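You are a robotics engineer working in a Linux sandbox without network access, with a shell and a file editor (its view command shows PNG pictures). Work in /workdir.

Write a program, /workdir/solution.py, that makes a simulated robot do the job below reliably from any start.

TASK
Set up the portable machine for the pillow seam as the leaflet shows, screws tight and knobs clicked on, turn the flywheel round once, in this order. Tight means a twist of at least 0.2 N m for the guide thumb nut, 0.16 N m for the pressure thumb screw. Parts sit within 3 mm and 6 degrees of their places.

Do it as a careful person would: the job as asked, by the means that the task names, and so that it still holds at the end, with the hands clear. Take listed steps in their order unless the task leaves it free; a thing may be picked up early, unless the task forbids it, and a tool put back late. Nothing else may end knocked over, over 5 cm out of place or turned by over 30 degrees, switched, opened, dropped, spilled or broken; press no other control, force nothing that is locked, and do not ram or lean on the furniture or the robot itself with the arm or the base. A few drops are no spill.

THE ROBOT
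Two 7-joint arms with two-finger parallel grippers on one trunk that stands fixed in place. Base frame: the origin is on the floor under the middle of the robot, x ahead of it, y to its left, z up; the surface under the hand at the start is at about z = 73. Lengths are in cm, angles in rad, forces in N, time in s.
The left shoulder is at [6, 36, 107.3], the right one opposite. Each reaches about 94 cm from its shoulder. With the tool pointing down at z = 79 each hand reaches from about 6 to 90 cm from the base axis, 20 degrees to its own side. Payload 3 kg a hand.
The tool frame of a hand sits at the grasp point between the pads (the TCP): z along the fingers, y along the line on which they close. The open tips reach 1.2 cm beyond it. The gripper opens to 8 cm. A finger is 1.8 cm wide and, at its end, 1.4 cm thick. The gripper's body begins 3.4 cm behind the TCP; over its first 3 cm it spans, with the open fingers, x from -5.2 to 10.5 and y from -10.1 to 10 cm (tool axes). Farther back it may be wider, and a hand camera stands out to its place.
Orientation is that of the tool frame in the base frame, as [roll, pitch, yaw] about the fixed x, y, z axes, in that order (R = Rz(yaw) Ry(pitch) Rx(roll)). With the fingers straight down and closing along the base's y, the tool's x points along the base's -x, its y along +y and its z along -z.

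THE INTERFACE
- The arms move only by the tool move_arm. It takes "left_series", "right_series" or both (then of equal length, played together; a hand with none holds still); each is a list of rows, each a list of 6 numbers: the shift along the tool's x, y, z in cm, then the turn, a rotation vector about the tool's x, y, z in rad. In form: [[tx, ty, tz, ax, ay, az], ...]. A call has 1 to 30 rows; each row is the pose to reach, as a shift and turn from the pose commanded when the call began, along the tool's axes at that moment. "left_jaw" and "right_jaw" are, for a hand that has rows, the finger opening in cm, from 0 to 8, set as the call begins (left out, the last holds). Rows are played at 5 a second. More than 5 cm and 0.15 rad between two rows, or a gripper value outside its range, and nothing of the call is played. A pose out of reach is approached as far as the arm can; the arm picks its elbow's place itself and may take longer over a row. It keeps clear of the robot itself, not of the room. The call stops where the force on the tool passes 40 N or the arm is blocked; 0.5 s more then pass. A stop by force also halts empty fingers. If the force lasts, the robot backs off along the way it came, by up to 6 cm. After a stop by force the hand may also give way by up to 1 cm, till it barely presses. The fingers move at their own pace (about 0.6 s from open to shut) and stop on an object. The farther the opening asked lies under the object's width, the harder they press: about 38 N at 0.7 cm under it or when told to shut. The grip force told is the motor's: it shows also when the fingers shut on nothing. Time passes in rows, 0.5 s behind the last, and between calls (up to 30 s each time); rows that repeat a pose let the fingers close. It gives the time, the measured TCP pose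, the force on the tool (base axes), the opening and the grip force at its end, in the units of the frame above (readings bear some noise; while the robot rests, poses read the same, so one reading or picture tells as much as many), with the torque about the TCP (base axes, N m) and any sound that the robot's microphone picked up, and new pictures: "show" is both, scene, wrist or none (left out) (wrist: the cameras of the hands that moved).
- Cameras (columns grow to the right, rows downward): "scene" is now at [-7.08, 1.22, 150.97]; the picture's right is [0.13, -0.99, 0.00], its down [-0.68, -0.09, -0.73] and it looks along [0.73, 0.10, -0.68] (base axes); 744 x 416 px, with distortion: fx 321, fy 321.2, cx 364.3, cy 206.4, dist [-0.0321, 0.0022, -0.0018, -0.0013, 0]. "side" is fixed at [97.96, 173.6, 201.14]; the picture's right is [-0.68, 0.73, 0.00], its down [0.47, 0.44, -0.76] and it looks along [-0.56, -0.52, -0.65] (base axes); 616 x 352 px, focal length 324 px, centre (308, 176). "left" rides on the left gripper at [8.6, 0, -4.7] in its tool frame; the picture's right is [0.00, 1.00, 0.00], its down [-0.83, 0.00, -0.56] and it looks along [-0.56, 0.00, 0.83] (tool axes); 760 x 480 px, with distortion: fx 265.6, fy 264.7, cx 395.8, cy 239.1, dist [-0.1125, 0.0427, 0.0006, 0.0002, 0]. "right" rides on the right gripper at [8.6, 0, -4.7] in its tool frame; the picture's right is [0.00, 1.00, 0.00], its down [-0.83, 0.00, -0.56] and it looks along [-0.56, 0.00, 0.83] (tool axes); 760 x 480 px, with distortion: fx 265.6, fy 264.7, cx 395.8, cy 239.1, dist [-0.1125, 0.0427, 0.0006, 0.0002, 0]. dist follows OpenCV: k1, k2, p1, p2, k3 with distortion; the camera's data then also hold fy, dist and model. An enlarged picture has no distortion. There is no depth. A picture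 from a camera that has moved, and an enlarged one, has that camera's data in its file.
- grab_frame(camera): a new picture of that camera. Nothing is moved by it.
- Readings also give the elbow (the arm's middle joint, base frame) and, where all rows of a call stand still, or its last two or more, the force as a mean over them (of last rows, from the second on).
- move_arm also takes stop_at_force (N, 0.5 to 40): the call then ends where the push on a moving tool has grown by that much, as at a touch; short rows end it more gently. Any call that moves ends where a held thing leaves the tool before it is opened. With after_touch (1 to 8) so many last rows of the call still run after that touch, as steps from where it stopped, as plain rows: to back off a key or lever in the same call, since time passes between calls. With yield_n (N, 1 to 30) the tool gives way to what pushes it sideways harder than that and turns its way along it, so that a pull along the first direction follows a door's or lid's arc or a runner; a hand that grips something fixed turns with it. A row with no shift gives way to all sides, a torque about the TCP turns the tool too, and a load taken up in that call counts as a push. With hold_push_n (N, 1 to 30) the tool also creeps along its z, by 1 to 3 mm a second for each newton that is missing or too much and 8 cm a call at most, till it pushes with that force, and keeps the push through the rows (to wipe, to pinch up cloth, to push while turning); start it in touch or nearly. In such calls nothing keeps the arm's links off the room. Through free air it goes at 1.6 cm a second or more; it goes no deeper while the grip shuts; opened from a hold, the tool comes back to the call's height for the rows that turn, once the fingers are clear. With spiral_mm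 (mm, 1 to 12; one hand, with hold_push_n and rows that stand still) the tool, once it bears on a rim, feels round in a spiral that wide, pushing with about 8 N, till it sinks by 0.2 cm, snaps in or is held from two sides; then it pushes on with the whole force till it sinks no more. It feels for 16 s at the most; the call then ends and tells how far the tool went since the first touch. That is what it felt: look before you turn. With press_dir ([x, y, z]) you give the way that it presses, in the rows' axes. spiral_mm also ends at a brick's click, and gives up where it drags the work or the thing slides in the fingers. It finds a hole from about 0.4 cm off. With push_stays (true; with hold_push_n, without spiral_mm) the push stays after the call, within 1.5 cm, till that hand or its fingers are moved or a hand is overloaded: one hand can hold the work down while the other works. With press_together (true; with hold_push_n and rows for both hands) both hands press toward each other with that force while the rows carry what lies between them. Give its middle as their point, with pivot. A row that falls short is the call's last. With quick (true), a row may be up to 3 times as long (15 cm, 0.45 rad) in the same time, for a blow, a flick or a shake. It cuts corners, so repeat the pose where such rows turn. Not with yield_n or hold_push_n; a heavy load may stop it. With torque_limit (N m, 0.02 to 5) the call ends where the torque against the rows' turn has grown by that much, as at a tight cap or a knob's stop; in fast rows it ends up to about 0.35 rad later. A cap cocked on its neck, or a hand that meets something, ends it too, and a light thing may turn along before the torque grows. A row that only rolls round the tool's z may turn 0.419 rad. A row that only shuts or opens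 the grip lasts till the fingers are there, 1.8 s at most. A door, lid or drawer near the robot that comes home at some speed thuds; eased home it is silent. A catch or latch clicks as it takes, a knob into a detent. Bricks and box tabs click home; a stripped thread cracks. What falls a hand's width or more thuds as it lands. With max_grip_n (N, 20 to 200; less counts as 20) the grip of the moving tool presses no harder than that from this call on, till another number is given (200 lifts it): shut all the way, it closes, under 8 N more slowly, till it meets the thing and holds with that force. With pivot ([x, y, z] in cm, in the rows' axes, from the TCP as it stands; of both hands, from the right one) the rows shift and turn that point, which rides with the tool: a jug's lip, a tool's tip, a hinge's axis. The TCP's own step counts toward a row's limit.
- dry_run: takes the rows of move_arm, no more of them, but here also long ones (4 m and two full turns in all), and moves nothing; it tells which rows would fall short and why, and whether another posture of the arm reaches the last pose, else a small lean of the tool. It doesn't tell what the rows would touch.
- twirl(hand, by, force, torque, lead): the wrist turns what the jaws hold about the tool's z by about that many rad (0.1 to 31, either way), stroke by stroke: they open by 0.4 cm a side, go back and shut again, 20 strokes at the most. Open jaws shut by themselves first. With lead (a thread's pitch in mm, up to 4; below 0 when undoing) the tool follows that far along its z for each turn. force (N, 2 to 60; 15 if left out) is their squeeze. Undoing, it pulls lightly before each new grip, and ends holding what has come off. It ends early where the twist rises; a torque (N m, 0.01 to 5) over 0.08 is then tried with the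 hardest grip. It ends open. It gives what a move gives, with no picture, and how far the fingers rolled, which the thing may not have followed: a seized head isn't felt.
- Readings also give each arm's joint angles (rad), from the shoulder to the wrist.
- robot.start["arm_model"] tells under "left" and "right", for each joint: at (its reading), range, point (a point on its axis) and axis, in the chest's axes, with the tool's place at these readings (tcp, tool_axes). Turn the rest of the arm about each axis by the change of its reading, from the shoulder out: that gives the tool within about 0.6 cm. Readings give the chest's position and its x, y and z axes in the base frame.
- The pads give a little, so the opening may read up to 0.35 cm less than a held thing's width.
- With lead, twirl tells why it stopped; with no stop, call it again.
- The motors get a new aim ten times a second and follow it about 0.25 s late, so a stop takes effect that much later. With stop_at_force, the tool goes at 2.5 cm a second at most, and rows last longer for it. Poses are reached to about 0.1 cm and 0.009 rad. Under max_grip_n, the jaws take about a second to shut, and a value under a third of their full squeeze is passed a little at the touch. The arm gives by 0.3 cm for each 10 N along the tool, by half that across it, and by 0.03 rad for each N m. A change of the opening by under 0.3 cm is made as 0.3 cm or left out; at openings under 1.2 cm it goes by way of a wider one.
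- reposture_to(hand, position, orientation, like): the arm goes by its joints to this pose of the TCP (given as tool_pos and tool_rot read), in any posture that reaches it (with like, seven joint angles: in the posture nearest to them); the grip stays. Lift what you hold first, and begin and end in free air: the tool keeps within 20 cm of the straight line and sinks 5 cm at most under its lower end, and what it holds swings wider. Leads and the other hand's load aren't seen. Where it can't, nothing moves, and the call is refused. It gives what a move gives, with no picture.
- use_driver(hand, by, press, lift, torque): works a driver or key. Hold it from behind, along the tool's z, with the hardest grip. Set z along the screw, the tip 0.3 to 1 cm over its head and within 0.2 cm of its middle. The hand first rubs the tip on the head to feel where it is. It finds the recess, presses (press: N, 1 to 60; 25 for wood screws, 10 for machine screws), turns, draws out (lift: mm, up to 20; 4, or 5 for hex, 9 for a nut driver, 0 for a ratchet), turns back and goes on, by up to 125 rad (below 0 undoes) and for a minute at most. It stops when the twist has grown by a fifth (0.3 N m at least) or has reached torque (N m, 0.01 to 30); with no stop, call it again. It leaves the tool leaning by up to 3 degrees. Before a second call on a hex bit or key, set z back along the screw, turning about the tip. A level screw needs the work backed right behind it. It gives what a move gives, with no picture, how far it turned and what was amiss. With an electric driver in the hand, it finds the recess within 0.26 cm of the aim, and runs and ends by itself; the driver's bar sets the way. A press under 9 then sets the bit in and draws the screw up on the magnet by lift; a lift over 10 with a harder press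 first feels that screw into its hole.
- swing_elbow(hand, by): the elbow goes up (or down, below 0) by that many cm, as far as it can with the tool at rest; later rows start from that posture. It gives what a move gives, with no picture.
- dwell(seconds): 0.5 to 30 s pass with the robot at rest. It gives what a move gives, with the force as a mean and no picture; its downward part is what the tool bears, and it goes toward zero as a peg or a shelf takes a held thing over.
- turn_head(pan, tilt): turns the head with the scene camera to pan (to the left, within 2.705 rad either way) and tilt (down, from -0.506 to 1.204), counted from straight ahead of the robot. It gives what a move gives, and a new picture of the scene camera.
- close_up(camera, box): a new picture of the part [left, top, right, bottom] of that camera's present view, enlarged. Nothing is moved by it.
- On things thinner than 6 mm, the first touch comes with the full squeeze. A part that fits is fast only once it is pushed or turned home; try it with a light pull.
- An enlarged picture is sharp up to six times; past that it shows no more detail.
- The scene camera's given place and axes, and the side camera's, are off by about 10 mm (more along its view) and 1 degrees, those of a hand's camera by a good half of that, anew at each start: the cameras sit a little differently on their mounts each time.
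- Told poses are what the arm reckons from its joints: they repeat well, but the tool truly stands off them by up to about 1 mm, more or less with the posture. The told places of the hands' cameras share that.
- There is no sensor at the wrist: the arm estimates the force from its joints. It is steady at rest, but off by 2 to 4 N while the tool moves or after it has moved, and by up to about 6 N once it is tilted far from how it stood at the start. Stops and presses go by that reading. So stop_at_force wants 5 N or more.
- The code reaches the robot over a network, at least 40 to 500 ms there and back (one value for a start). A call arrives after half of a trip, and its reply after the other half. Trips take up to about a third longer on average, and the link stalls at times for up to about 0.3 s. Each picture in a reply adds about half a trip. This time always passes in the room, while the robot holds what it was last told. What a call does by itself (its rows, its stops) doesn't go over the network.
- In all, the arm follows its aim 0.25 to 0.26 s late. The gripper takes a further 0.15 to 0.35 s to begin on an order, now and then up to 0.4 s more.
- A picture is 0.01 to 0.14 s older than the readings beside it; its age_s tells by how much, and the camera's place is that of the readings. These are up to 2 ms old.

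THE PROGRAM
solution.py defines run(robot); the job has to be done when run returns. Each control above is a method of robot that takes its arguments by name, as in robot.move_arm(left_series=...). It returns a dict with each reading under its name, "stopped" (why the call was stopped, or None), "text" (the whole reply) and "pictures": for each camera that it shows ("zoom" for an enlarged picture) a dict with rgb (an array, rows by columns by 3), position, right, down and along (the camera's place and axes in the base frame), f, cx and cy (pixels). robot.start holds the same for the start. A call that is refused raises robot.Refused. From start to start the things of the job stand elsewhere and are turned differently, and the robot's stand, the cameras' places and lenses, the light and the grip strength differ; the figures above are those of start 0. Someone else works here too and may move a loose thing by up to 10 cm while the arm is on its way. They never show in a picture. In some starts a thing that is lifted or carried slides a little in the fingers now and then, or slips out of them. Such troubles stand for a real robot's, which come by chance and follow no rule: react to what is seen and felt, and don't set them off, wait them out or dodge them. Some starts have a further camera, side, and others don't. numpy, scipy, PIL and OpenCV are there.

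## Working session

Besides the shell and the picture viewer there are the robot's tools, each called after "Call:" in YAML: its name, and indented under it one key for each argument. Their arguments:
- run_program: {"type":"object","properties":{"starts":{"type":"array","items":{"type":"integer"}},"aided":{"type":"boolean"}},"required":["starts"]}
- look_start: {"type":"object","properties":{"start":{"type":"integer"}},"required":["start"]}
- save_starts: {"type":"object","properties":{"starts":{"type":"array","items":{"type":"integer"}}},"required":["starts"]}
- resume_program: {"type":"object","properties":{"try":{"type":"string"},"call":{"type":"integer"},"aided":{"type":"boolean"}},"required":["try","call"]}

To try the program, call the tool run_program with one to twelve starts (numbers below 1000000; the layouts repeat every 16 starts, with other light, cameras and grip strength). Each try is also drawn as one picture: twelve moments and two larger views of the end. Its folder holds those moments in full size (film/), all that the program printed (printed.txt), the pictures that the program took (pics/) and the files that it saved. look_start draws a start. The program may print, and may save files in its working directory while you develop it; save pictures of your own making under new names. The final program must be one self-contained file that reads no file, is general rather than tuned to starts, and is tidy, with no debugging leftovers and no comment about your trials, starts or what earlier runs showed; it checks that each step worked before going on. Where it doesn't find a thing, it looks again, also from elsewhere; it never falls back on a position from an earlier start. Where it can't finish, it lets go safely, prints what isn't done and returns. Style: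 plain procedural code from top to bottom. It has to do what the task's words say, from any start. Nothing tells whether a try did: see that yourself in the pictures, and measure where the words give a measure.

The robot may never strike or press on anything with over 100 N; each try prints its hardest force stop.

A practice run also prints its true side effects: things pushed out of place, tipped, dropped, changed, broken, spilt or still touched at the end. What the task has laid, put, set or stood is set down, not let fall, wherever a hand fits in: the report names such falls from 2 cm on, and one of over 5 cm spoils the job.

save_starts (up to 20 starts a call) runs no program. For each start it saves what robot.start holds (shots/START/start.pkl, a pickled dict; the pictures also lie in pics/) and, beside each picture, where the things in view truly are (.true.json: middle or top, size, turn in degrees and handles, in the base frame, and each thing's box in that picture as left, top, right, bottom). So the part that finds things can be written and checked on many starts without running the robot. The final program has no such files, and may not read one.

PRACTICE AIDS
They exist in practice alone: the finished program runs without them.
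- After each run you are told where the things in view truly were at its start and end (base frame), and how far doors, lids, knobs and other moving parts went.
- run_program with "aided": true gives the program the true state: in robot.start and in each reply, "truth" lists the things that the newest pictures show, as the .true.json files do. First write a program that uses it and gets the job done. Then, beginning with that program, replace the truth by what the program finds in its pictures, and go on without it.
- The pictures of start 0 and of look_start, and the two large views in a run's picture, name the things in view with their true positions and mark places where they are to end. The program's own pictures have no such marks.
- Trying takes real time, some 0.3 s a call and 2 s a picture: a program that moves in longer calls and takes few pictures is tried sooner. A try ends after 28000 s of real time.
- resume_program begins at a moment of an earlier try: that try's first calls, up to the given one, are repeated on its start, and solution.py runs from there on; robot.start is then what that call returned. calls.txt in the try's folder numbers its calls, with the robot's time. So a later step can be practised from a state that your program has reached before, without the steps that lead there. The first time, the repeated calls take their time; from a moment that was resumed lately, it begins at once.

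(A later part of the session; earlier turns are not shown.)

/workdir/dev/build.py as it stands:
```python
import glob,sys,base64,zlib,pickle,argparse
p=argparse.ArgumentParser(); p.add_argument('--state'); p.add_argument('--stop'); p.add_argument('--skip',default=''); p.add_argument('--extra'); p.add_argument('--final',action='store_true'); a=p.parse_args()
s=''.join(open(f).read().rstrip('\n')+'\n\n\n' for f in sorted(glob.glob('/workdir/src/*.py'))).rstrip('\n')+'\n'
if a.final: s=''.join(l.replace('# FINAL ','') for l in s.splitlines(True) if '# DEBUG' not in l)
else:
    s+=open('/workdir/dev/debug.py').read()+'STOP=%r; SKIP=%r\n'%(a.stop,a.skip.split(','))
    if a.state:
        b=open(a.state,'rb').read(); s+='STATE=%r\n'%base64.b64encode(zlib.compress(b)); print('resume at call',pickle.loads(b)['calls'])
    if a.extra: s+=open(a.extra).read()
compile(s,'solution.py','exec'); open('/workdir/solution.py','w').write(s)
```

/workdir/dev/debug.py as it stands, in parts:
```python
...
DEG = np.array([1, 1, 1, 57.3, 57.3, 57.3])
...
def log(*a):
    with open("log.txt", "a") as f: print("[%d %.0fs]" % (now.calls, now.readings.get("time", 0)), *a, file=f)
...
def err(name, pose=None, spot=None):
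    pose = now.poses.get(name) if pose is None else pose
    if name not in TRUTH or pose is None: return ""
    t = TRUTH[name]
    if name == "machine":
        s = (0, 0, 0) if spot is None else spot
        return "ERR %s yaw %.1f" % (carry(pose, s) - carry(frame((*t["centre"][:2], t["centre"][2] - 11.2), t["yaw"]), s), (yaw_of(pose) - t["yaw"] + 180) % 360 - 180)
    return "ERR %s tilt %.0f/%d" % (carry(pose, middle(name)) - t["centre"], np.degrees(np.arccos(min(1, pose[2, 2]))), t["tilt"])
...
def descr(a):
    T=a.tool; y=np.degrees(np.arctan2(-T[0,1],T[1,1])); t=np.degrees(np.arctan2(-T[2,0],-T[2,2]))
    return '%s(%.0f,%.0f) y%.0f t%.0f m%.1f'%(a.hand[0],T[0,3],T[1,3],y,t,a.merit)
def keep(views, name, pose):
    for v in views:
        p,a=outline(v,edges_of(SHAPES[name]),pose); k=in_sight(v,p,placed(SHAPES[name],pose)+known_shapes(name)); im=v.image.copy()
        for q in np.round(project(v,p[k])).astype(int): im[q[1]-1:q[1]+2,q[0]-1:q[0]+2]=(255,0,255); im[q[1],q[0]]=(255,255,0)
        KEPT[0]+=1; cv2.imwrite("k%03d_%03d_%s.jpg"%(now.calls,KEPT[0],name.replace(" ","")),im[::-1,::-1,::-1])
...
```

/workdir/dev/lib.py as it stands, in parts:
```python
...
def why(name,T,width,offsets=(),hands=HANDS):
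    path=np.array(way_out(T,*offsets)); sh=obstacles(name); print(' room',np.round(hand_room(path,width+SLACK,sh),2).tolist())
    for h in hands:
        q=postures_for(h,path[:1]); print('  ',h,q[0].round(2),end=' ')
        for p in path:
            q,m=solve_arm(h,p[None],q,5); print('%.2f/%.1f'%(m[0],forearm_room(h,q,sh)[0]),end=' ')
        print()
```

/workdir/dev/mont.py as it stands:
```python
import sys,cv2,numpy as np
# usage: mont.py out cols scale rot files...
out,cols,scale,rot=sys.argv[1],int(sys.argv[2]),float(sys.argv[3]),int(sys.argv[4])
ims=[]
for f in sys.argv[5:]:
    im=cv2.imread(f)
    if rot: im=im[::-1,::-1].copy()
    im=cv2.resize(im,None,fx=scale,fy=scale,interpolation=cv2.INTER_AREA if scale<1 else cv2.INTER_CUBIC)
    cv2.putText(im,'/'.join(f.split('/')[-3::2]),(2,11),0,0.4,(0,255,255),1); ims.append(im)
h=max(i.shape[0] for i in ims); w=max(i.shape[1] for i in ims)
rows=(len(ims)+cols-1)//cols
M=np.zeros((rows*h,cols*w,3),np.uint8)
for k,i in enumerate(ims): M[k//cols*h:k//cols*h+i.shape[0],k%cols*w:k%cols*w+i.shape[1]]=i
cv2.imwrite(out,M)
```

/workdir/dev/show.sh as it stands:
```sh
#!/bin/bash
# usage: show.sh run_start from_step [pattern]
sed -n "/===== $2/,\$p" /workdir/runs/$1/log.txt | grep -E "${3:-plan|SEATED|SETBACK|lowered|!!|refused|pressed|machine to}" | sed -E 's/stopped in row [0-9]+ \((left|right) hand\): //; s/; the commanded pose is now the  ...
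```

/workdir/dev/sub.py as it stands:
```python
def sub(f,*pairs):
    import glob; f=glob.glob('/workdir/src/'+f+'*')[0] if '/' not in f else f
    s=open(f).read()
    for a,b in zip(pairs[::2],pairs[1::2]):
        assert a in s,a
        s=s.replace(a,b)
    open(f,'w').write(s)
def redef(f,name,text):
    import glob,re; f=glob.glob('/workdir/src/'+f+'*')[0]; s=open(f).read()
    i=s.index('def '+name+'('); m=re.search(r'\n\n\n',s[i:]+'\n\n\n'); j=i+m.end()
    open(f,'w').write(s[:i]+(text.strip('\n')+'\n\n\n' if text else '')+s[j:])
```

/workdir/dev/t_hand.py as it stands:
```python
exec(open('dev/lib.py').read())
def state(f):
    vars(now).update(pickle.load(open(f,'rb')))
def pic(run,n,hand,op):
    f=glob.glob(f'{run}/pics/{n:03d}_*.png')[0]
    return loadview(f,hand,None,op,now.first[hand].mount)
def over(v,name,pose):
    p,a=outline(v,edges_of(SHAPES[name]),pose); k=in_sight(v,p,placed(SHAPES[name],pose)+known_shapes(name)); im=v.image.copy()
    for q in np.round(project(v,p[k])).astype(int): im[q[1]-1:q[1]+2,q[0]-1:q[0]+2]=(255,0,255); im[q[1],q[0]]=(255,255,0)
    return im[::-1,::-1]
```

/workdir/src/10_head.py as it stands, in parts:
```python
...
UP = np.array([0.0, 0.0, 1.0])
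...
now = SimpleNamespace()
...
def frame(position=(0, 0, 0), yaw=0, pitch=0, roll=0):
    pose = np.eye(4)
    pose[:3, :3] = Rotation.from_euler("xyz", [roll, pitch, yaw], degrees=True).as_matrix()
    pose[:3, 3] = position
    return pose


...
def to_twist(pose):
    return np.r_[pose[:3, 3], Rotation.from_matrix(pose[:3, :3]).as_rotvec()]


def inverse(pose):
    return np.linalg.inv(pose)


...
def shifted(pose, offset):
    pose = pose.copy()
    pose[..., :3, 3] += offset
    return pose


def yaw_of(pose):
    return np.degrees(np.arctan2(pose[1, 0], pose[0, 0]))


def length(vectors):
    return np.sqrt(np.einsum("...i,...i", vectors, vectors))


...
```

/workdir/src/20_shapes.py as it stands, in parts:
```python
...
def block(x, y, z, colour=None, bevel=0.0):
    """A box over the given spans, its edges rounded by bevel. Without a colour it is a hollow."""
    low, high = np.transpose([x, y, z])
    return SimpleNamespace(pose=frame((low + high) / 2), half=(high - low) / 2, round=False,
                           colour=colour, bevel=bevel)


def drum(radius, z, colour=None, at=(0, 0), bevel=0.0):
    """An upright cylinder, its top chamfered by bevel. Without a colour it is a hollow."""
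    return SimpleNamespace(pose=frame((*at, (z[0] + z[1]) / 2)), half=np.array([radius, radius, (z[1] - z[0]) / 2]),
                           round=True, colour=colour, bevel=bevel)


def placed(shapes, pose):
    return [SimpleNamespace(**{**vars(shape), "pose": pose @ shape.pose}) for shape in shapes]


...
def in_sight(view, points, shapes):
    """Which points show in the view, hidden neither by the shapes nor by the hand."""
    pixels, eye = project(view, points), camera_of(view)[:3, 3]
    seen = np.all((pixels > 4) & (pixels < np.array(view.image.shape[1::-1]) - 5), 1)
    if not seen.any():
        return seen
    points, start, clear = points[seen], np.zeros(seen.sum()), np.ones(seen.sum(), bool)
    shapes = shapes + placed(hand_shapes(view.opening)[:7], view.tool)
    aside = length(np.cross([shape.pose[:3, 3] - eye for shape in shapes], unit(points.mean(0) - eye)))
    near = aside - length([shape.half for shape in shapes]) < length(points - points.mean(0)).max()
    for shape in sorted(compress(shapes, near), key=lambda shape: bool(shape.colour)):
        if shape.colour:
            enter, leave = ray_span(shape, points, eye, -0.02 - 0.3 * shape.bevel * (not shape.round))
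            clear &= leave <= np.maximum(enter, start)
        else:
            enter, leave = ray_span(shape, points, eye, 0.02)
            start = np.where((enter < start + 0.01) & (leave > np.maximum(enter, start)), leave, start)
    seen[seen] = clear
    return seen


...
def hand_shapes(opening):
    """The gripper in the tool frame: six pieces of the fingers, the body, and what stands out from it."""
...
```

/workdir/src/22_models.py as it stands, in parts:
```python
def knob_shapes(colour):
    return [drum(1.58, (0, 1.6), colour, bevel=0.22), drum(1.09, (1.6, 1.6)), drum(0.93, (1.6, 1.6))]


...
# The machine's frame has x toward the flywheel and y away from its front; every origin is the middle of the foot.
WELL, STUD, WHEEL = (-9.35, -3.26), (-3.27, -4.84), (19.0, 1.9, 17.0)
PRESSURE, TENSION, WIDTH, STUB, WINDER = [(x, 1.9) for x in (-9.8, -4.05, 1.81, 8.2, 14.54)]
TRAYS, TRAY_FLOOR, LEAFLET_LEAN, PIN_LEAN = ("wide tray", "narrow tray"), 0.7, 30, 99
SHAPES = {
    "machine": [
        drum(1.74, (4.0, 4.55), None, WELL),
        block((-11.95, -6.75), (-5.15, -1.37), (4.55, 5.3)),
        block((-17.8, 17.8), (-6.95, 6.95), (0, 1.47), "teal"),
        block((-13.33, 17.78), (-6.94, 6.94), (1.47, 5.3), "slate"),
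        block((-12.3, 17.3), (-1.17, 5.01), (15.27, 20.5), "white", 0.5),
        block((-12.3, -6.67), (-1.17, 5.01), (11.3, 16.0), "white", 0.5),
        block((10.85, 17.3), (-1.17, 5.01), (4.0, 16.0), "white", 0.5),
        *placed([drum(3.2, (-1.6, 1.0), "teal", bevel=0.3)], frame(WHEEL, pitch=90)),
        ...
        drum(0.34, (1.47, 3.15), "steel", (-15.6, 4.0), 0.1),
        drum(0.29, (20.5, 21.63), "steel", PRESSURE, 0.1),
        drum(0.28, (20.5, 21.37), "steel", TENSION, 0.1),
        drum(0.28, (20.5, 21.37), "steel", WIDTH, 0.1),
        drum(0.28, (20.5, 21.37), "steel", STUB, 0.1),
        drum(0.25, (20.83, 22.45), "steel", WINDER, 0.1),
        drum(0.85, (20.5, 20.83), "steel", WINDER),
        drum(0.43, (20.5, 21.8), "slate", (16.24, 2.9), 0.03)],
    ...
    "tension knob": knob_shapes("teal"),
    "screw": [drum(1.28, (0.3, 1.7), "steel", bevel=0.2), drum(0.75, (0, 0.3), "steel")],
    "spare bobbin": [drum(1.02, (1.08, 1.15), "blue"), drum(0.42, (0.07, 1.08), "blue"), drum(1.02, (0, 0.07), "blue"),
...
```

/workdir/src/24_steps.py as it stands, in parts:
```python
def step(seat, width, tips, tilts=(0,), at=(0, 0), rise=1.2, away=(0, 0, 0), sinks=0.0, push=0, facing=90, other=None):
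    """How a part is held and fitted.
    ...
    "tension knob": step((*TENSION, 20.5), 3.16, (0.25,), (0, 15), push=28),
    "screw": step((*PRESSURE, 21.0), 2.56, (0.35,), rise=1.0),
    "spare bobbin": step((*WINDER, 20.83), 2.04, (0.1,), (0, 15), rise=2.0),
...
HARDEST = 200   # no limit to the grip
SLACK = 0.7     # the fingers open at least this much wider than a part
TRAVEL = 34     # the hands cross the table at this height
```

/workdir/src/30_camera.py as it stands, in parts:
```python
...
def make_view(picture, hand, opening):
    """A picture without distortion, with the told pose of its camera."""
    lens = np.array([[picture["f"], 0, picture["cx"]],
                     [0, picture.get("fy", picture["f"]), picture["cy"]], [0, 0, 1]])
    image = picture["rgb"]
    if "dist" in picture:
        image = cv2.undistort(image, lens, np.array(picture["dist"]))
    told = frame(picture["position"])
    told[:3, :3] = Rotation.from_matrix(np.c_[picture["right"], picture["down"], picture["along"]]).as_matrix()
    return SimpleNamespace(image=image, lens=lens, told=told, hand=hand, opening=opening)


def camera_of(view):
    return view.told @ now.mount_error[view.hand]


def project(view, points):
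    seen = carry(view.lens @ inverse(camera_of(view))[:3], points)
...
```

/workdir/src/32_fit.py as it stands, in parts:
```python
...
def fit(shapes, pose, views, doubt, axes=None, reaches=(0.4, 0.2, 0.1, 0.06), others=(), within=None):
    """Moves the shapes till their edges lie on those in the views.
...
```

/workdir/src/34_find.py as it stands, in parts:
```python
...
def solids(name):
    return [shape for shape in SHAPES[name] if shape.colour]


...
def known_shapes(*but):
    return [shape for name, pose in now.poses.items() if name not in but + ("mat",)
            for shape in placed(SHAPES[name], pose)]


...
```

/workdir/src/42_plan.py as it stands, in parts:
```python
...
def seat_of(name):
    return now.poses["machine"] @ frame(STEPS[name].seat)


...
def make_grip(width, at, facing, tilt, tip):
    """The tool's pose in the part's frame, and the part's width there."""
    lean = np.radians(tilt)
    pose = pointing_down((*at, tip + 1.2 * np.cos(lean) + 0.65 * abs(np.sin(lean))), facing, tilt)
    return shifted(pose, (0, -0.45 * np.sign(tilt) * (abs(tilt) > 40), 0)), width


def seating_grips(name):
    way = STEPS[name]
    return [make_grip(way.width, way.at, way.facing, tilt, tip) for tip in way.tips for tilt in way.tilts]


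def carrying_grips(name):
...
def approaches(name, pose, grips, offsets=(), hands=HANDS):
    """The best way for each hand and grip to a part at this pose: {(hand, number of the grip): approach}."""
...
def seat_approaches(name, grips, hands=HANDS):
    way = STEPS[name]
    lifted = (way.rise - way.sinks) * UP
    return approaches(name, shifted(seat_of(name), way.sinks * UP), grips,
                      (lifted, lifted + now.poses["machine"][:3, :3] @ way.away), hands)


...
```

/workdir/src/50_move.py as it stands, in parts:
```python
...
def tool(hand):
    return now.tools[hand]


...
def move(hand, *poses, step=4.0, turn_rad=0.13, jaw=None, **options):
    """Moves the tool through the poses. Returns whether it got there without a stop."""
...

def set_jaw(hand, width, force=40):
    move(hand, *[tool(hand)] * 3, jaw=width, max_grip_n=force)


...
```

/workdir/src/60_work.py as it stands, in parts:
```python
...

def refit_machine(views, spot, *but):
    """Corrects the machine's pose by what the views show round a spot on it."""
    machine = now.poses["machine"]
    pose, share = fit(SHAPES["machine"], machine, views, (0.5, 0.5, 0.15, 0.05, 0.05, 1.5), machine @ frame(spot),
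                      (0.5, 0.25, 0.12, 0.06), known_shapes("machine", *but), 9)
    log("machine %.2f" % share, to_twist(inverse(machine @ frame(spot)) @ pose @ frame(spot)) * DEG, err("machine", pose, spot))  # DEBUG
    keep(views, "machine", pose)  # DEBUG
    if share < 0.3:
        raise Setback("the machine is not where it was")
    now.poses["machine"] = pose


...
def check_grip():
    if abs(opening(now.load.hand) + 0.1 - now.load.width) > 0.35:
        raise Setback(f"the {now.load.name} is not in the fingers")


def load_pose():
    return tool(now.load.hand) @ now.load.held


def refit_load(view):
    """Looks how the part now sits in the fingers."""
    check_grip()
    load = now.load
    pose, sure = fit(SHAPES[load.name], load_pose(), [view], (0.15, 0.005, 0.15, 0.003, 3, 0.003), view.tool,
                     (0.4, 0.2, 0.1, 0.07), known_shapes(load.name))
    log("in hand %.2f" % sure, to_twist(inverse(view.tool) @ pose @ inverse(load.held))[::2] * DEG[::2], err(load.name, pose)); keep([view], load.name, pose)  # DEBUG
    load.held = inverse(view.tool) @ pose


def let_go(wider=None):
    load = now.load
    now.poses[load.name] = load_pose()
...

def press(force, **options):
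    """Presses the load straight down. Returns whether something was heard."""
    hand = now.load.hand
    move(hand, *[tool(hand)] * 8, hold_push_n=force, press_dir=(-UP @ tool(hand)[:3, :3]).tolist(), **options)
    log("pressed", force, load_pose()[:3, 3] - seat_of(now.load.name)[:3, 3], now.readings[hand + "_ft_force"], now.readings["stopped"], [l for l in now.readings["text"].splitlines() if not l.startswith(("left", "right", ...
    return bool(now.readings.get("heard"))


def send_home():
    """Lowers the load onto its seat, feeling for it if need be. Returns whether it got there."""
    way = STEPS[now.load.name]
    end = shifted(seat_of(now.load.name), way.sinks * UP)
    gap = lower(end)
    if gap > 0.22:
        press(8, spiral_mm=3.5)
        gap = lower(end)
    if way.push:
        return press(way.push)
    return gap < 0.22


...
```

```bash
cd /workdir && python3 - <<'E'
exec(open('dev/sub.py').read())
sub('22','(-9.8, -4.05, 1.81, 8.2, 14.54)','(-9.75, -4.1, 1.89, 8.3, 14.58)',
'block((-12.3, 17.3), (-1.17, 5.01), (15.27, 20.5), "white", 0.5)','block((-12.05, 17.3), (-1.2, 4.98), (15.4, 20.5), "white", 0.35)',
'block((-12.3, -6.67), (-1.17, 5.01), (11.3, 16.0), "white", 0.5)','block((-12.05, -6.65), (-1.2, 4.98), (11.4, 16.0), "white", 0.35)',
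'block((10.85, 17.3), (-1.17, 5.01), (4.0, 16.0), "white", 0.5)','block((10.85, 17.3), (-1.2, 4.98), (4.0, 16.0), "white", 0.35)',
'drum(0.29, (20.5, 21.63), "steel", PRESSURE, 0.1)','drum(0.29, (20.5, 21.85), "steel", PRESSURE, 0.04)',
'drum(0.28, (20.5, 21.37), "steel", TENSION, 0.1)','drum(0.33, (20.5, 21.4), "steel", TENSION, 0.12)',
'drum(0.28, (20.5, 21.37), "steel", WIDTH, 0.1)','drum(0.33, (20.5, 21.4), "steel", WIDTH, 0.12)',
'drum(0.28, (20.5, 21.37), "steel", STUB, 0.1)','drum(0.33, (20.5, 21.4), "steel", STUB, 0.12)',
'drum(0.85, (20.5, 20.83)','drum(0.8, (20.5, 20.83)',
'[drum(1.58, (0, 1.6), colour, bevel=0.22),','[drum(1.6, (0.08, 1.6), colour, bevel=0.22), drum(1.4, (0, 0.08), colour),',
'[drum(1.28, (0.3, 1.7), "steel", bevel=0.2), drum(0.75, (0, 0.3), "steel")]','[drum(1.31, (0.22, 1.7), "steel", bevel=0.22), drum(0.75, (0, 0.22), "steel")]',
'(-3.27, -4.84)','(-3.28, -4.84)')
sub('24','step((*PRESSURE, 21.0), 2.56, (0.35,), rise=1.0)','step((*PRESSURE, 21.45), 2.56, (0.35,), rise=0.8)')
sub('60','''    machine = now.poses["machine"]
    pose, share = fit(SHAPES["machine"], machine, views, (0.5, 0.5, 0.15, 0.05, 0.05, 1.5), machine @ frame(spot),
                      (0.5, 0.25, 0.12, 0.06), known_shapes("machine", *but), 9)''','''    machine = now.poses["machine"]
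    pose, share = fit(SHAPES["machine"], machine, views, (0.5, 0.5, 0.15, 0.05, 0.05, 1.0), machine @ frame(spot),
                      (0.5, 0.25, 0.12, 0.06), known_shapes("machine"), 9)''','def refit_machine(views, spot, *but):','def refit_machine(views, spot):')
sub('20','shapes = shapes + placed(hand_shapes(view.opening)[:7], view.tool)','shapes = shapes + placed(hand_shapes(view.opening)[:7] + view.load, view.tool)')
sub('30','hand=hand, opening=opening)','hand=hand, opening=opening, load=[])')
sub('50','''    return view


def look_at''','''    if now.load and now.load.hand == hand:
        view.load = placed(solids(now.load.name), now.load.held)
    return view


def look_at''')
redef('60','refit_load','''
def refit_load(view):
    """Looks how the part now sits in the fingers. One view tells little about depth, so only a clear slide counts."""
    check_grip()
    load, view = now.load, SimpleNamespace(**{**vars(view), "load": []})
    axes, others = frame(view.tool[:3, 3], yaw_of(view.tool @ frame(yaw=90))), known_shapes(load.name)
    firm = fit(SHAPES[load.name], load_pose(), [view], (0.005, 0.02, 0.1, 2, 0.003, 0.003), axes, (0.3, 0.15, 0.08), others)
    slid = fit(SHAPES[load.name], load_pose(), [view], (0.005, 0.5, 0.5, 10, 0.003, 0.003), axes, (0.8, 0.5, 0.3, 0.15, 0.08), others)
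    pose, sure = slid if slid[1] > firm[1] + 0.1 else firm
    log("in hand %.2f %.2f" % (firm[1], slid[1]), to_twist(inverse(view.tool) @ pose @ inverse(load.held))[::2] * DEG[::2], err(load.name, pose)); keep([view], load.name, pose)  # DEBUG
    load.held = inverse(view.tool) @ pose
''')
redef('60','press','''
def press(force, **options):
    """Presses the load straight down and eases off again. Returns whether something was heard."""
    hand = now.load.hand
    move(hand, *[tool(hand)] * 8, hold_push_n=force, press_dir=(-UP @ tool(hand)[:3, :3]).tolist(), **options)
    log("pressed", force, load_pose()[:3, 3] - seat_of(now.load.name)[:3, 3], now.readings[hand + "_ft_force"], (now.readings["stopped"] or "")[29:55], [l[-22:] for l in now.readings["text"].splitlines() if not l.startswith(("left", "right", "chest", "head", "time", "truth", "stopped"))])  # DEBUG
    heard = bool(now.readings.get("heard"))
    ease(hand)
    return heard
''')
sub('50','def set_jaw(','''def ease(hand):
    """Gives way to whatever still pushes on the tool."""
    force = np.array(now.readings[hand + "_ft_force"])
    if length(force) > 8:
        move(hand, shifted(tool(hand), force * GIVE))


def set_jaw(''')
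sub('24','SLACK = 0.7','GIVE = (0.015, 0.015, 0.028)    # how far the arm gives for each newton\nSLACK = 0.7')
sub('60','    if gap > 0.22:\n','    if gap > (0.55 if way.push else 0.22):\n')
E
python3 dev/build.py --skip case,bobbin,plate,cover,guide,nut,extension
```

```text
(no output)
```

Call:
run_program:
  starts: [8,2,4,7]
  aided: true

```text
start 8: the program ran to its end; ended at 871 s after 416 calls; force stops 1, the hardest at 52 N; side effects: none; picture: runs/028_start8/film.png
truly, at the start (base frame, cm): portable machine middle [69.7, 0.1, 84.2], turned -126.0 degrees; bobbin case middle [56.8, 28.0, 74.4], turned -90.0 degrees; wound bobbin middle [56.8, 34.0, 74.3], turned -90.0 degrees; throat plate middle [66.3, 28.5, 74.7], turned -90.0 degrees; bobbin cover middle [56.8, 39.7, 74.5], turned -90.0 degrees; half-inch edge guide middle [77.6, 29.0, 74.3], turned -90.0 degrees; bed extension middle [74.2, 39.0, 75.6], turned -90.0 degrees; spool felt middle [71.8, -28.5, 74.7], turned -90.0 degrees; top spool middle [58.9, -34.8, 75.9], turned 42.0 degrees; spare bobbin middle [58.7, -42.7, 73.6], turned -107.0 degrees; guide thumb nut middle [62.5, 38.5, 74.4], turned -90.0 degrees; pressure thumb screw middle [79.2, -36.5, 74.5], turned -90.0 degrees; tension knob middle [70.1, -22.3, 73.8], turned 99.0 degrees; width knob middle [86.0, -29.1, 73.8], turned 111.0 degrees; spool holder pin middle [75.3, -33.8, 74.5], turned 49.0 degrees; spool cap middle [63.8, -29.7, 74.3], turned -160.0 degrees
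truly, at the end (base frame, cm): portable machine middle [66.4, 3.8, 84.2], turned -89.0 degrees; bobbin case middle [56.8, 28.0, 74.4], turned -90.0 degrees; wound bobbin middle [56.8, 34.0, 74.3], turned -90.0 degrees; throat plate middle [66.3, 28.5, 74.7], turned -90.0 degrees; bobbin cover middle [56.8, 39.7, 74.5], turned -90.0 degrees; half-inch edge guide middle [77.6, 29.0, 74.3], turned -90.0 degrees; bed extension middle [74.2, 39.0, 75.6], turned -90.0 degrees; spool felt middle [68.5, -4.4, 93.7], turned -90.0 degrees; top spool middle [68.5, -4.4, 96.1], turned 74.0 degrees; spare bobbin middle [68.6, -10.8, 94.4], turned 119.0 degrees; guide thumb nut middle [62.5, 38.5, 74.4], turned -90.0 degrees; pressure thumb screw middle [68.1, 13.8, 94.4], turned -58.0 degrees; tension knob middle [68.2, 8.0, 94.3], turned 41.0 degrees; width knob middle [68.4, 2.0, 94.3], turned 129.0 degrees; spool holder pin middle [54.8, -17.5, 73.8], turned 133.0 degrees; spool cap middle [68.5, -4.8, 98.9], turned -129.0 degrees

start 2: the program crashed; ended at 227 s after 161 calls; force stops 0; side effects: none; picture: runs/028_start2/film.png
truly, at the start (base frame, cm): portable machine middle [67.0, -1.2, 84.2], turned 96.0 degrees; bobbin case middle [46.8, 28.0, 74.4], turned -90.0 degrees; wound bobbin middle [44.4, 32.2, 74.3], turned -10.0 degrees; throat plate middle [56.3, 28.5, 74.7], turned -90.0 degrees; bobbin cover middle [46.8, 39.7, 74.5], turned -90.0 degrees; half-inch edge guide middle [67.6, 29.0, 74.3], turned -90.0 degrees; bed extension middle [64.2, 39.0, 75.6], turned -90.0 degrees; spool felt middle [61.8, -28.5, 74.7], turned -90.0 degrees; top spool middle [51.7, -36.2, 75.9], turned -171.0 degrees; spare bobbin middle [45.9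, -39.5, 74.3], turned 141.0 degrees; guide thumb nut middle [59.8, 34.1, 74.4], turned 82.0 degrees; pressure thumb screw middle [71.1, -30.2, 74.5], turned 145.0 degrees; tension knob middle [50.4, -31.6, 74.5], turned 86.0 degrees; width knob middle [75.7, -36.6, 73.8], turned 102.0 degrees; spool holder pin middle [56.3, -37.6, 74.5], turned 176.0 degrees; spool cap middle [42.7, -18.0, 73.6], turned -31.0 degrees
truly, at the end (base frame, cm): portable machine middle [66.2, 1.8, 84.2], turned -90.0 degrees; bobbin case middle [46.8, 28.0, 74.4], turned -90.0 degrees; wound bobbin middle [44.4, 32.2, 74.3], turned -10.0 degrees; throat plate middle [56.3, 28.5, 74.7], turned -90.0 degrees; bobbin cover middle [46.8, 39.7, 74.5], turned -90.0 degrees; half-inch edge guide middle [67.6, 29.0, 74.3], turned -90.0 degrees; bed extension middle [64.2, 39.0, 75.6], turned -90.0 degrees; spool felt middle [61.8, -28.5, 74.7], turned -90.0 degrees; top spool middle [51.7, -36.2, 75.9], turned -171.0 degrees; spare bobbin middle [45.9, -39.5, 74.3], turned 141.0 degrees; guide thumb nut middle [59.8, 34.1, 74.4], turned 82.0 degrees; pressure thumb screw middle [71.1, -30.2, 74.5], turned 145.0 degrees; tension knob middle [68.1, 5.9, 94.3], turned -167.0 degrees; width knob middle [68.1, -0.1, 94.3], turned 133.0 degrees; spool holder pin middle [56.3, -37.8, 74.5], turned -125.0 degrees; spool cap middle [42.7, -18.0, 73.6], turned -31.0 degrees
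Traceback (most recent call last):
  File "solution.py", line 1475, in run
    mount(name)
    ~~~~~^^^^^^
  File "solution.py", line 1434, in mount
    take, put, seated = plan_transfer(name)
                        ~~~~~~~~~~~~~^^^^^^
  File "solution.py", line 919, in plan_transfer
    raise Setback(f"no hand can bring the {name} to its place")
<run_path>.Setback: no hand can bring the screw to its place

start 4: the program crashed; ended at 283 s after 164 calls; force stops 0; side effects: none; picture: runs/028_start4/film.png
truly, at the start (base frame, cm): portable machine middle [65.3, 13.9, 84.2], turned 44.0 degrees; bobbin case middle [51.8, 38.0, 74.4], turned -90.0 degrees; wound bobbin middle [52.8, 43.2, 74.3], turned 88.0 degrees; throat plate middle [61.3, 38.5, 74.7], turned -90.0 degrees; bobbin cover middle [51.8, 49.7, 74.5], turned -90.0 degrees; half-inch edge guide middle [72.6, 39.0, 74.3], turned -90.0 degrees; bed extension middle [69.2, 49.0, 75.6], turned -90.0 degrees; spool felt middle [66.8, -18.5, 74.7], turned -90.0 degrees; top spool middle [59.6, -24.2, 75.9], turned 138.0 degrees; spare bobbin middle [49.1, -27.1, 74.3], turned -165.0 degrees; guide thumb nut middle [57.2, 46.9, 74.4], turned 113.0 degrees; pressure thumb screw middle [80.9, -8.7, 73.8], turned -27.0 degrees; tension knob middle [53.2, -21.8, 74.5], turned -146.0 degrees; width knob middle [81.4, -26.4, 73.8], turned -113.0 degrees; spool holder pin middle [66.6, -22.9, 74.5], turned 117.0 degrees; spool cap middle [59.1, -16.4, 74.3], turned 105.0 degrees
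truly, at the end (base frame, cm): portable machine middle [58.3, 13.8, 84.2], turned -90.0 degrees; bobbin case middle [51.8, 38.0, 74.4], turned -90.0 degrees; wound bobbin middle [52.8, 43.2, 74.3], turned 88.0 degrees; throat plate middle [61.3, 38.5, 74.7], turned -90.0 degrees; bobbin cover middle [51.8, 49.7, 74.5], turned -90.0 degrees; half-inch edge guide middle [72.6, 39.0, 74.3], turned -90.0 degrees; bed extension middle [69.2, 49.0, 75.6], turned -90.0 degrees; spool felt middle [66.8, -18.5, 74.7], turned -90.0 degrees; top spool middle [59.6, -24.2, 75.9], turned 138.0 degrees; spare bobbin middle [49.1, -27.1, 74.3], turned -165.0 degrees; guide thumb nut middle [57.2, 46.9, 74.4], turned 113.0 degrees; pressure thumb screw middle [80.9, -8.7, 73.8], turned -27.0 degrees; tension knob middle [60.2, 17.9, 94.3], turned -101.0 degrees; width knob middle [60.2, 11.9, 94.3], turned -67.0 degrees; spool holder pin middle [66.7, -22.8, 74.5], turned 72.0 degrees; spool cap middle [59.1, -16.4, 74.3], turned 105.0 degrees
Traceback (most recent call last):
  File "solution.py", line 1475, in run
    mount(name)
    ~~~~~^^^^^^
  File "solution.py", line 1434, in mount
    take, put, seated = plan_transfer(name)
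                        ~~~~~~~~~~~~~^^^^^^
  File "solution.py", line 919, in plan_transfer
    raise Setback(f"no hand can bring the {name} to its place")
<run_path>.Setback: no hand can bring the screw to its place

start 7: the program crashed; ended at 223 s after 154 calls; force stops 0; side effects: none; picture: runs/028_start7/film.png
truly, at the start (base frame, cm): portable machine middle [59.5, 9.0, 84.2], turned -167.0 degrees; bobbin case middle [46.8, 38.0, 74.4], turned -90.0 degrees; wound bobbin middle [46.8, 44.0, 74.3], turned -90.0 degrees; throat plate middle [56.3, 38.5, 74.7], turned -90.0 degrees; bobbin cover middle [46.8, 49.7, 74.5], turned -90.0 degrees; half-inch edge guide middle [67.6, 39.0, 74.3], turned -90.0 degrees; bed extension middle [64.2, 49.0, 75.6], turned -90.0 degrees; spool felt middle [61.8, -18.5, 74.7], turned -90.0 degrees; top spool middle [59.2, -26.6, 75.9], turned 89.0 degrees; spare bobbin middle [58.5, -33.0, 73.6], turned -94.0 degrees; guide thumb nut middle [53.2, 45.3, 74.4], turned -54.0 degrees; pressure thumb screw middle [76.2, -26.8, 73.8], turned -140.0 degrees; tension knob middle [58.0, -8.0, 73.8], turned 0.0 degrees; width knob middle [71.1, -20.5, 74.5], turned 149.0 degrees; spool holder pin middle [63.8, -26.3, 74.5], turned 144.0 degrees; spool cap middle [47.8, -19.7, 74.3], turned -61.0 degrees
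truly, at the end (base frame, cm): portable machine middle [70.3, 13.9, 84.2], turned -90.0 degrees; bobbin case middle [46.8, 38.0, 74.4], turned -90.0 degrees; wound bobbin middle [46.8, 44.0, 74.3], turned -90.0 degrees; throat plate middle [56.3, 38.5, 74.7], turned -90.0 degrees; bobbin cover middle [46.8, 49.7, 74.5], turned -90.0 degrees; half-inch edge guide middle [67.6, 39.0, 74.3], turned -90.0 degrees; bed extension middle [64.2, 49.0, 75.6], turned -90.0 degrees; spool felt middle [61.8, -18.5, 74.7], turned -90.0 degrees; top spool middle [59.2, -26.6, 75.9], turned 89.0 degrees; spare bobbin middle [58.5, -33.0, 73.6], turned -94.0 degrees; guide thumb nut middle [53.2, 45.3, 74.4], turned -54.0 degrees; pressure thumb screw middle [76.2, -26.8, 73.8], turned -140.0 degrees; tension knob middle [72.1, 18.0, 94.3], turned -15.0 degrees; width knob middle [72.2, 12.0, 94.3], turned 179.0 degrees; spool holder pin middle [63.8, -26.1, 74.5], turned 99.0 degrees; spool cap middle [47.8, -19.7, 74.3], turned -61.0 degrees
Traceback (most recent call last):
  File "solution.py", line 1475, in run
    mount(name)
    ~~~~~^^^^^^
  File "solution.py", line 1434, in mount
    take, put, seated = plan_transfer(name)
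                        ~~~~~~~~~~~~~^^^^^^
  File "solution.py", line 919, in plan_transfer
    raise Setback(f"no hand can bring the {name} to its place")
<run_path>.Setback: no hand can bring the screw to its place
```

```bash
cd /workdir; W=200 dev/show.sh 028_start8 screw "plan|SEATED|SETBACK|lowered|!!|refused|pressed|strokes|wheel|turned|passed|gripped"; for s in 2 4 7; do dev/show.sh 028_start$s 'width knob' 'lowered|pressed' | cut -c1-70; done
```

```text
[155 226s] plan screw r(79,-36) y-45 t-0 m7.4 r(55,-18) y0 t0 m7.7 False
[167 250s] gripped 2.46 2.56
[175 264s] lowered [-0.05 0.02 0.15] [-0.9, 0.9, -1.6] ERR [-0.25 -0.08 0.17] tilt 0/0
[176 266s] plan screw l(55,-18) y0 t0 m7.7 l(68,14) y-15 t-0 m8.3 True
[189 291s] gripped 2.46 2.56
[202 309s] lowered [-0.11 -0.14 0.] [0.1, -2.4, 1.3] ERR [0.01 -0.01 0.04] tilt 1/0
[203 375s] ['fingers rolled: 19.548', 'strokes: 7'] [0.14, 0.04, -0.05] [-0.15 -0. -0.6] yaw -10 tilt 0
[204 439s] ['fingers rolled: 15.708', 'strokes: 6'] [0.12, 0.09, -0.04] [-0.15 0. -0.9] yaw 172 tilt 0
[205 464s] ['fingers rolled: 2.356', 'strokes: 3', 'stopped: the twist at the wrist rose to the torque asked for'] [0.12, -0.11, -0.03] [-0.15 -0.1 -0.9] yaw 31 tilt 0
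[210 473s] SEATED screw 0.64 [0.19 -0.07 -0.75 0.46 -0.15 -15.] true [-0.15 -0.1 -0.9] yaw 31 tilt 0
[210 473s] plan spare bobbin r(59,-43) y90 t-0 m7.3 r(68,-10) y-45 t-0 m7.7 True
[222 496s] gripped 1.95 2.04
[237 521s] lowered [0.02 -0.06 -0.08] [0.3, -0.6, 2.5] ERR [-0.1 -0.01 0.14] tilt 0/0
[242 527s] SEATED spare bobbin 0.92 [0.02 0.1 -0.19 1.53 -0.49 -45.] true [0.02 0. -0.] yaw 207 tilt 0
[242 527s] plan pin r(74,-36) y50 t-22 m6.9 r(57,-18) y-180 t-24 m4.9 False
[253 556s] gripped 2.28 2.36
[261 572s] lowered [0.08 0.16 0.] [0.2, 0.5, 3.1] ERR [0.08 0.06 0.13] tilt 99/99
[262 574s] plan pin l(57,-18) y-180 t-49 m6.2 l(67,-4) y0 t50 m5.8 True
[275 603s] stopped row 1 (left hand): the force on the tool passed i [0.5, -3.8, -1.8] short by [-0.01 -0.27 -0.04]
[275 603s] gripped 2.28 2.36
[287 624s] lowered [-0.04 0.04 -0.06] [0.2, -2.1, 1.0] ERR [13.13 13.34 23.01] tilt 1/99
[292 630s] SEATED pin 0.10 [0.03 -0.01 -0.1 -1.91 0.91 -0.] true [13.2 -13.2 -23.15] yaw 223 tilt 99
[292 630s] plan felt r(72,-28) y-45 t-35 m7.5 r(68,-4) y-46 t-35 m5.0 True
[305 658s] gripped 3.09 3.18
[321 684s] lowered [-0.07 -0.02 -0.16] [-0.3, 1.6, 1.7] ERR [-0.03 -0.02 0.05] tilt 1/0
[326 691s] SEATED felt 0.99 [-0.12 -0. -1.1 3.91 -1.83 -44.98] true [0. 0. -1.19] yaw -1 tilt 0
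[326 691s] plan spool r(59,-35) y0 t-0 m8.3 r(68,-4) y30 t-0 m8.0 True
[336 709s] gripped 2.43 2.6
[349 735s] lowered [0.03 0.01 -0.11] [-0.7, 1.0, -0.2] ERR [0.02 -0.03 0.08] tilt 2/1
[354 742s] SEATED spool 0.89 [-0.13 -0.02 -1.06 0.89 -0.06 30.] true [0. 0. -1.17] yaw 163 tilt 0
[354 742s] plan cap r(64,-30) y0 t-0 m8.3 r(68,-4) y30 t-0 m7.9 True
[365 760s] gripped 2.85 2.92
[380 782s] lowered [-0. -0.03 -0.19] [-0.1, 0.0, 0.3] ERR [0.07 -0.07 0.14] tilt 0/0
[385 788s] SEATED cap 0.38 [0.19 -0.05 0.17 0.7 -1.09 30.] true [0.3 0. -1.21] yaw -40 tilt 0
[385 788s] ===== flywheel
[395 815s] wheel 6.18 [-4.1, -0.2, 1.4] [-0.06, -0.04, 0.02]
[396 819s] turned 6.18 [-1.2, 3.6, -8.0] [-0.31, -0.1, -0.48]
[400 828s] wheel 6.15 [1.0, 2.7, 3.4] [0.0, -0.04, -0.31]
[401 833s] turned 6.15 [-1.5, 3.5, -8.9] [-0.44, -0.05, -0.07]
[405 842s] wheel 6.09 [6.7, 5.0, 3.3] [0.06, -0.28, -0.25]
[406 847s] turned 6.09 [-2.8, 3.9, -6.2] [-0.1, 0.04, -0.21]
[410 856s] wheel 6.09 [5.1, 3.2, 2.7] [-0.01, -0.08, -0.23]
[411 860s] turned 6.09 [-2.1, 4.4, -8.3] [-0.06, 0.07, -0.4]
[120 164s] lowered [0.02 -0.03 0.25] [-2.2, -0.5, 0.7] ERR [-0.18 -0.0
[121 166s] pressed 28 [-0. -0.06 0.09] [-13.4, -8.2, 28.2] ['heard: sn
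[154 217s] lowered [0.03 -0.02 0.31] [-0.4, -2.2, 0.2] ERR [-0.02 -0.0
[155 219s] pressed 28 [0.04 -0.04 0.17] [-10.6, -9.4, 27.5] ['heard: s
[120 198s] lowered [-0.02 -0.04 0.18] [-0.9, -0.2, 2.1] ERR [-0.05 0.0
[121 201s] pressed 28 [-0.03 -0.04 0.05] [-9.2, -7.6, 27.7] ['heard: s
[155 264s] lowered [-0.03 0.04 0.86] [-1.7, -2.5, -0.3] ERR [-0.05 -0.
[156 269s] pressed 8 [0.03 -0.33 0.17] [-1.8, -0.9, 1.5] : it sank and
[157 271s] lowered [0.05 -0.35 0.16] [-2.8, -0.6, 5.6] ERR [-0.07 -0.2
[158 273s] pressed 28 [0.03 -0.36 0.02] [-11.5, 3.1, 27.2] ['heard: sn
[115 158s] lowered [0.07 0.04 0.2] [-1.6, 0.5, 6.9] ERR [0.12 0.02 0.1
[116 161s] pressed 28 [0.08 0.09 0.06] [-6.1, -2.4, 28.0] ['heard: sna
[147 213s] lowered [0.04 -0.04 0.2] [-0.7, 0.3, 6.2] ERR [-0.04 0.13 0
[148 216s] pressed 28 [0.02 -0.1 0.1] [-9.9, 1.9, 28.5] ['heard: snap'
```

```bash
cd /workdir; R=runs/028_start8; dev/show.sh 028_start8 pin "seen|in hand|machine|stopped" | head -16 | cut -c1-120; dev/show.sh 028_start8 flywheel "machine" ; dev/show.sh 028_start4 'tension knob' "machine"; python3 dev/mont.py /tmp/m.png 3 0.65 0 $(ls $R/k*_pin* | sed -n '3p;7p;8p;9p') $(ls $R/k*machine* | tail -3 | sed -n '1p;3p')
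```

```text
[245 543s] seen 0.83 [-0.18 0.19 -0.08] ERR [0.08 0.01 0.04] tilt 98/99
[247 547s] seen 0.89 [0. -0. 0.08] ERR [0.08 0.01 0.13] tilt 98/99
[249 550s] seen 0.90 [0. 0. -0.01] ERR [0.08 0.01 0.12] tilt 98/99
[255 558s] in hand 0.60 0.61 [0.02 -0.05 -0.47] ERR [0.07 0.03 0.19] tilt 97/98
[259 568s] in hand 0.69 0.71 [-0.01 0.01 -0.11] ERR [0.03 -0.1 0.14] tilt 98/99
[267 590s] seen 0.66 [-0.07 0.04 -0.48] ERR [-0.11 0.01 0.] tilt 93/99
[269 594s] seen 0.64 [-0.08 -0.01 -0.33] ERR [-0.18 0.02 0.18] tilt 84/99
[271 598s] seen 0.58 [0.02 0. 0.12] ERR [-0.15 0.02 0.33] tilt 84/99
[275 603s] stopped row 1 (left hand): the force on the tool passed i [0.5, -3.8, -1.8] short by [-0.01 -0.27 -0.04]
[277 605s] in hand 0.21 0.31 [0.02 -0.03 -0.11] ERR [0.2 -0.12 3.32] tilt 84/99
[281 615s] in hand 0.17 0.18 [0.03 0.03 -0.09] ERR [13.06 13.16 32.64] tilt 0/99
[281 615s] machine 0.76 [-0.12 0. -0.3 0. 0. -0.3] ERR [-0.14 0.08 0.03] yaw -0.2
[283 617s] in hand 0.09 0.12 [-0.01 -0.01 -0.01] ERR [13.02 13.24 25.41] tilt 0/99
[283 617s] machine 0.73 [0.02 0.09 -0.12 -0. 0.01 -0.48] ERR [-0.05 0.06 -0.08] yaw -0.7
[285 619s] in hand 0.09 0.17 [0.04 0.03 0.42] ERR [13.15 13.31 24.22] tilt 0/99
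[285 619s] machine 0.70 [0. -0. 0. -0.01 0.02 0.03] ERR [-0.05 0.05 -0.08] yaw -0.6
[389 804s] machine 0.50 [0.39 -0.02 0.14 0.02 -0.01 0.26] ERR [0.05 -0.55 0.13] yaw 0.5
[391 807s] machine 0.52 [-0.01 0.01 -0.01 0.03 -0.01 0.42] ERR [0.06 -0.53 0.12] yaw 0.9
[393 810s] machine 0.52 [0.01 0.01 -0.01 0.04 -0.01 0.26] ERR [0.07 -0.55 0.11] yaw 1.1
[146 250s] machine 0.60 [-0.05 -0.02 -0.06 -0.01 -0. -0.15] ERR [-0.08 0.17 -0.11] yaw 0.2
[148 253s] machine 0.44 [0.03 -0.03 0.07 -0.01 0. -0.16] ERR [-0.11 0.14 -0.04] yaw 0.1
[150 256s] machine 0.44 [0.01 -0. 0.01 -0.02 0. -0.02] ERR [-0.11 0.14 -0.03] yaw 0.0
[164 282s] machine 0.59 [0.18 -0.02 -0.04 -0.01 -0. 0.22] ERR [-0.13 -0.04 -0.06] yaw 0.3
```

View /tmp/m.png

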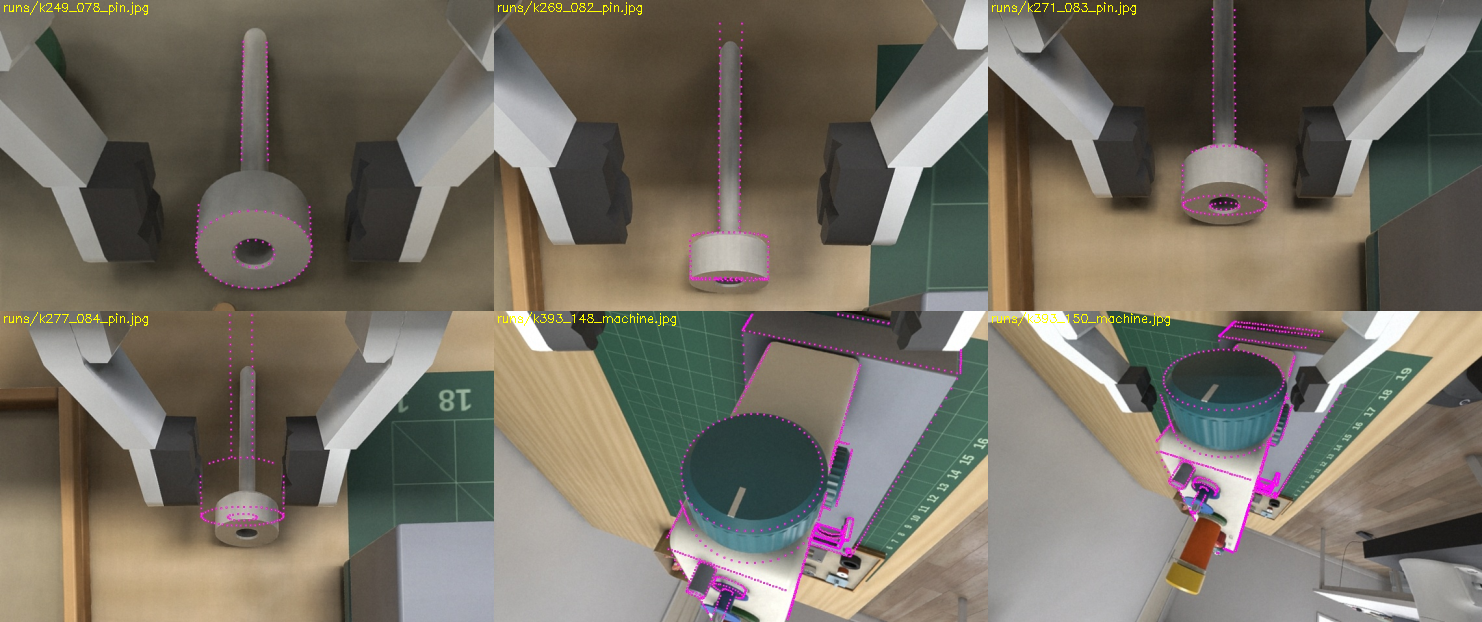

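```bash
cd /workdir && grep -h -o '{"name": "flywheel"[^}]*}' shots/*/pics/*.true.json runs/*/printed.txt | head -2; grep -h -o "{'name': 'flywheel'[^}]*}" runs/*/printed.txt | head -1; for s in 2 4 7 8; do grep -E "found (screw|nut|basket)" runs/028_start$s/log.txt; done; cat > /tmp/t.py <<'E'
exec(open('dev/t_hand.py').read())
for s in (2,4,7):
    state(f'runs/028_start{s}/state_screw.pkl'); n='screw'; g=seating_grips(n)
    print(s,now.poses[n][:3,2:].T,[descr(a) for a in seat_approaches(n,g).values()],[descr(a) for a in approaches(n,now.poses[n],carrying_grips(n)).values()])
E
python3 /tmp/t.py
```

```text
[72 48s] found basket 0.69 
[72 48s] found nut 0.91 ERR [0.01 0.13 0.11] tilt 0/0
[72 48s] found screw 0.77 ERR [-10.81  57.62  -0.45] tilt 24/0
[72 70s] found basket 0.37 
[72 70s] found nut 0.84 ERR [-0.08 -0.12  0.17] tilt 0/0
[72 70s] found screw 0.77 ERR [0.01 0.24 0.1 ] tilt 0/0
[72 50s] found basket 0.70 
[72 50s] found nut 0.87 ERR [-0.03  0.07 -0.02] tilt 0/0
[72 50s] found screw 0.67 ERR [-24.19  67.11   0.28] tilt 0/0
[72 53s] found basket 0.66 
[72 53s] found nut 0.87 ERR [-0.    0.06  0.05] tilt 0/0
[72 53s] found screw 0.70 ERR [0.11 0.01 0.15] tilt 0/0
2 [[-0.057 -0.404  0.913]
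 [60.336 27.761 73.273]] ['l(68,12) y-15 t-0 m8.3'] []
4 [[ 0.    -0.     1.   ]
 [80.915 -8.462 73.053]] ['l(60,24) y-15 t-0 m8.3'] []
7 [[-0.     0.     1.   ]
 [52.01  40.305 73.226]] ['l(72,24) y-15 t-0 m8.3'] []
```

```bash
cd /workdir && cat > /tmp/t.py <<'E'
exec(open('dev/t_hand.py').read())
state(f'runs/028_start4/state_screw.pkl'); n='screw'
print(now.poses['leaflet'][:3,3],yaw_of(now.poses['leaflet']))
for y,t in ((0,0),(0,15),(0,30),(45,30)): why(n,frame(now.poses[n][:3,3])@make_grip(0,(0,0),y,t,.35)[0],2.56)
for r in sorted(glob.glob('runs/02[78]*/state_machine.pkl')):
    state(r); L=inverse(now.poses['mat'])@now.poses['leaflet']; print(r[5:16],L[:2,3],round(yaw_of(L)),now.poses['mat'][:2,3])
E
python3 /tmp/t.py; python3 dev/mont.py /tmp/m.png 2 1 1 $(ls runs/028_start4/pics/*right.png | sed -n '2,5p')
```

```text
[ 86.798 -22.021  73.05 ] -3.0000000000000004
 room [[2.95, 3.0, 3.0, 3.0, 3.0], [3.0, 3.0, 3.0, 3.0, 3.0]]
   left [ 0.67  1.73 -0.03  0.5  -0.45  3.12 -0.  ] -1.00/-6.3 -1.00/4.5 -1.00/4.5 -1.00/4.5 -1.00/4.5 
   right [ 0.35  1.48 -0.    0.5   0.    1.19  0.35] -1.00/-2.5 0.23/3.1 0.33/4.5 0.32/4.5 -1.00/4.5 
 room [[2.81, 3.0, 3.0, 3.0, 3.0], [3.0, 3.0, 3.0, 3.0, 3.0]]
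   left [ 0.56  1.73 -0.13  0.5  -0.02  1.21  0.61] -1.00/-6.3 -1.00/-11.9 -1.00/-6.1 -1.00/-4.0 -1.00/2.2 
   right [ 0.42  1.16 -0.09  1.15 -0.03  0.59  0.42] 0.56/-3.9 0.68/-1.9 0.78/3.5 0.80/4.5 0.73/4.5 
 room [[2.41, 3.0, 3.0, 3.0, 3.0], [0.75, 3.0, 3.0, 3.0, 3.0]]
   left [ 0.6   1.73 -0.29  0.5  -0.05  0.86  0.74] -1.00/-6.2 0.18/-4.3 0.37/0.4 0.46/4.5 0.38/4.5 
   right [ 0.56  1.14 -0.26  1.35 -0.04  0.2   0.54] 0.59/-5.6 0.71/-6.0 0.85/-0.8 1.02/4.5 1.02/4.5 
 room [[3.0, 3.0, 3.0, 3.0, 3.0], [0.16, 3.0, 3.0, 3.0, 3.0]]
   left [ 0.61  1.73 -0.46  0.5  -0.06  1.58  1.53] -1.00/-11.3 -1.00/-0.2 -1.00/-6.9 -1.00/1.3 -1.00/4.5 
   right [ 0.1   1.15  0.31  1.34  0.04  0.23 -0.65] 0.58/-2.9 0.70/-0.5 0.84/4.5 1.03/4.5 1.00/4.5 
027_start2/ [ 20.629 -39.391] -5 [62.366 12.577]
027_start4/ [ 19.479 -44.823] -3 [67.384 22.579]
027_start7/ [ 17.883 -43.153] -1 [62.475 22.548]
027_start8/ [ 19.406 -40.63 ] 0 [72.467 12.534]
028_start2/ [ 20.56  -39.825] -5 [62.378 12.579]
028_start4/ [ 19.404 -44.622] -3 [67.399 22.604]
028_start7/ [ 17.873 -43.239] -1 [62.455 22.545]
028_start8/ [ 19.423 -39.196] 1 [72.466 12.535]
```

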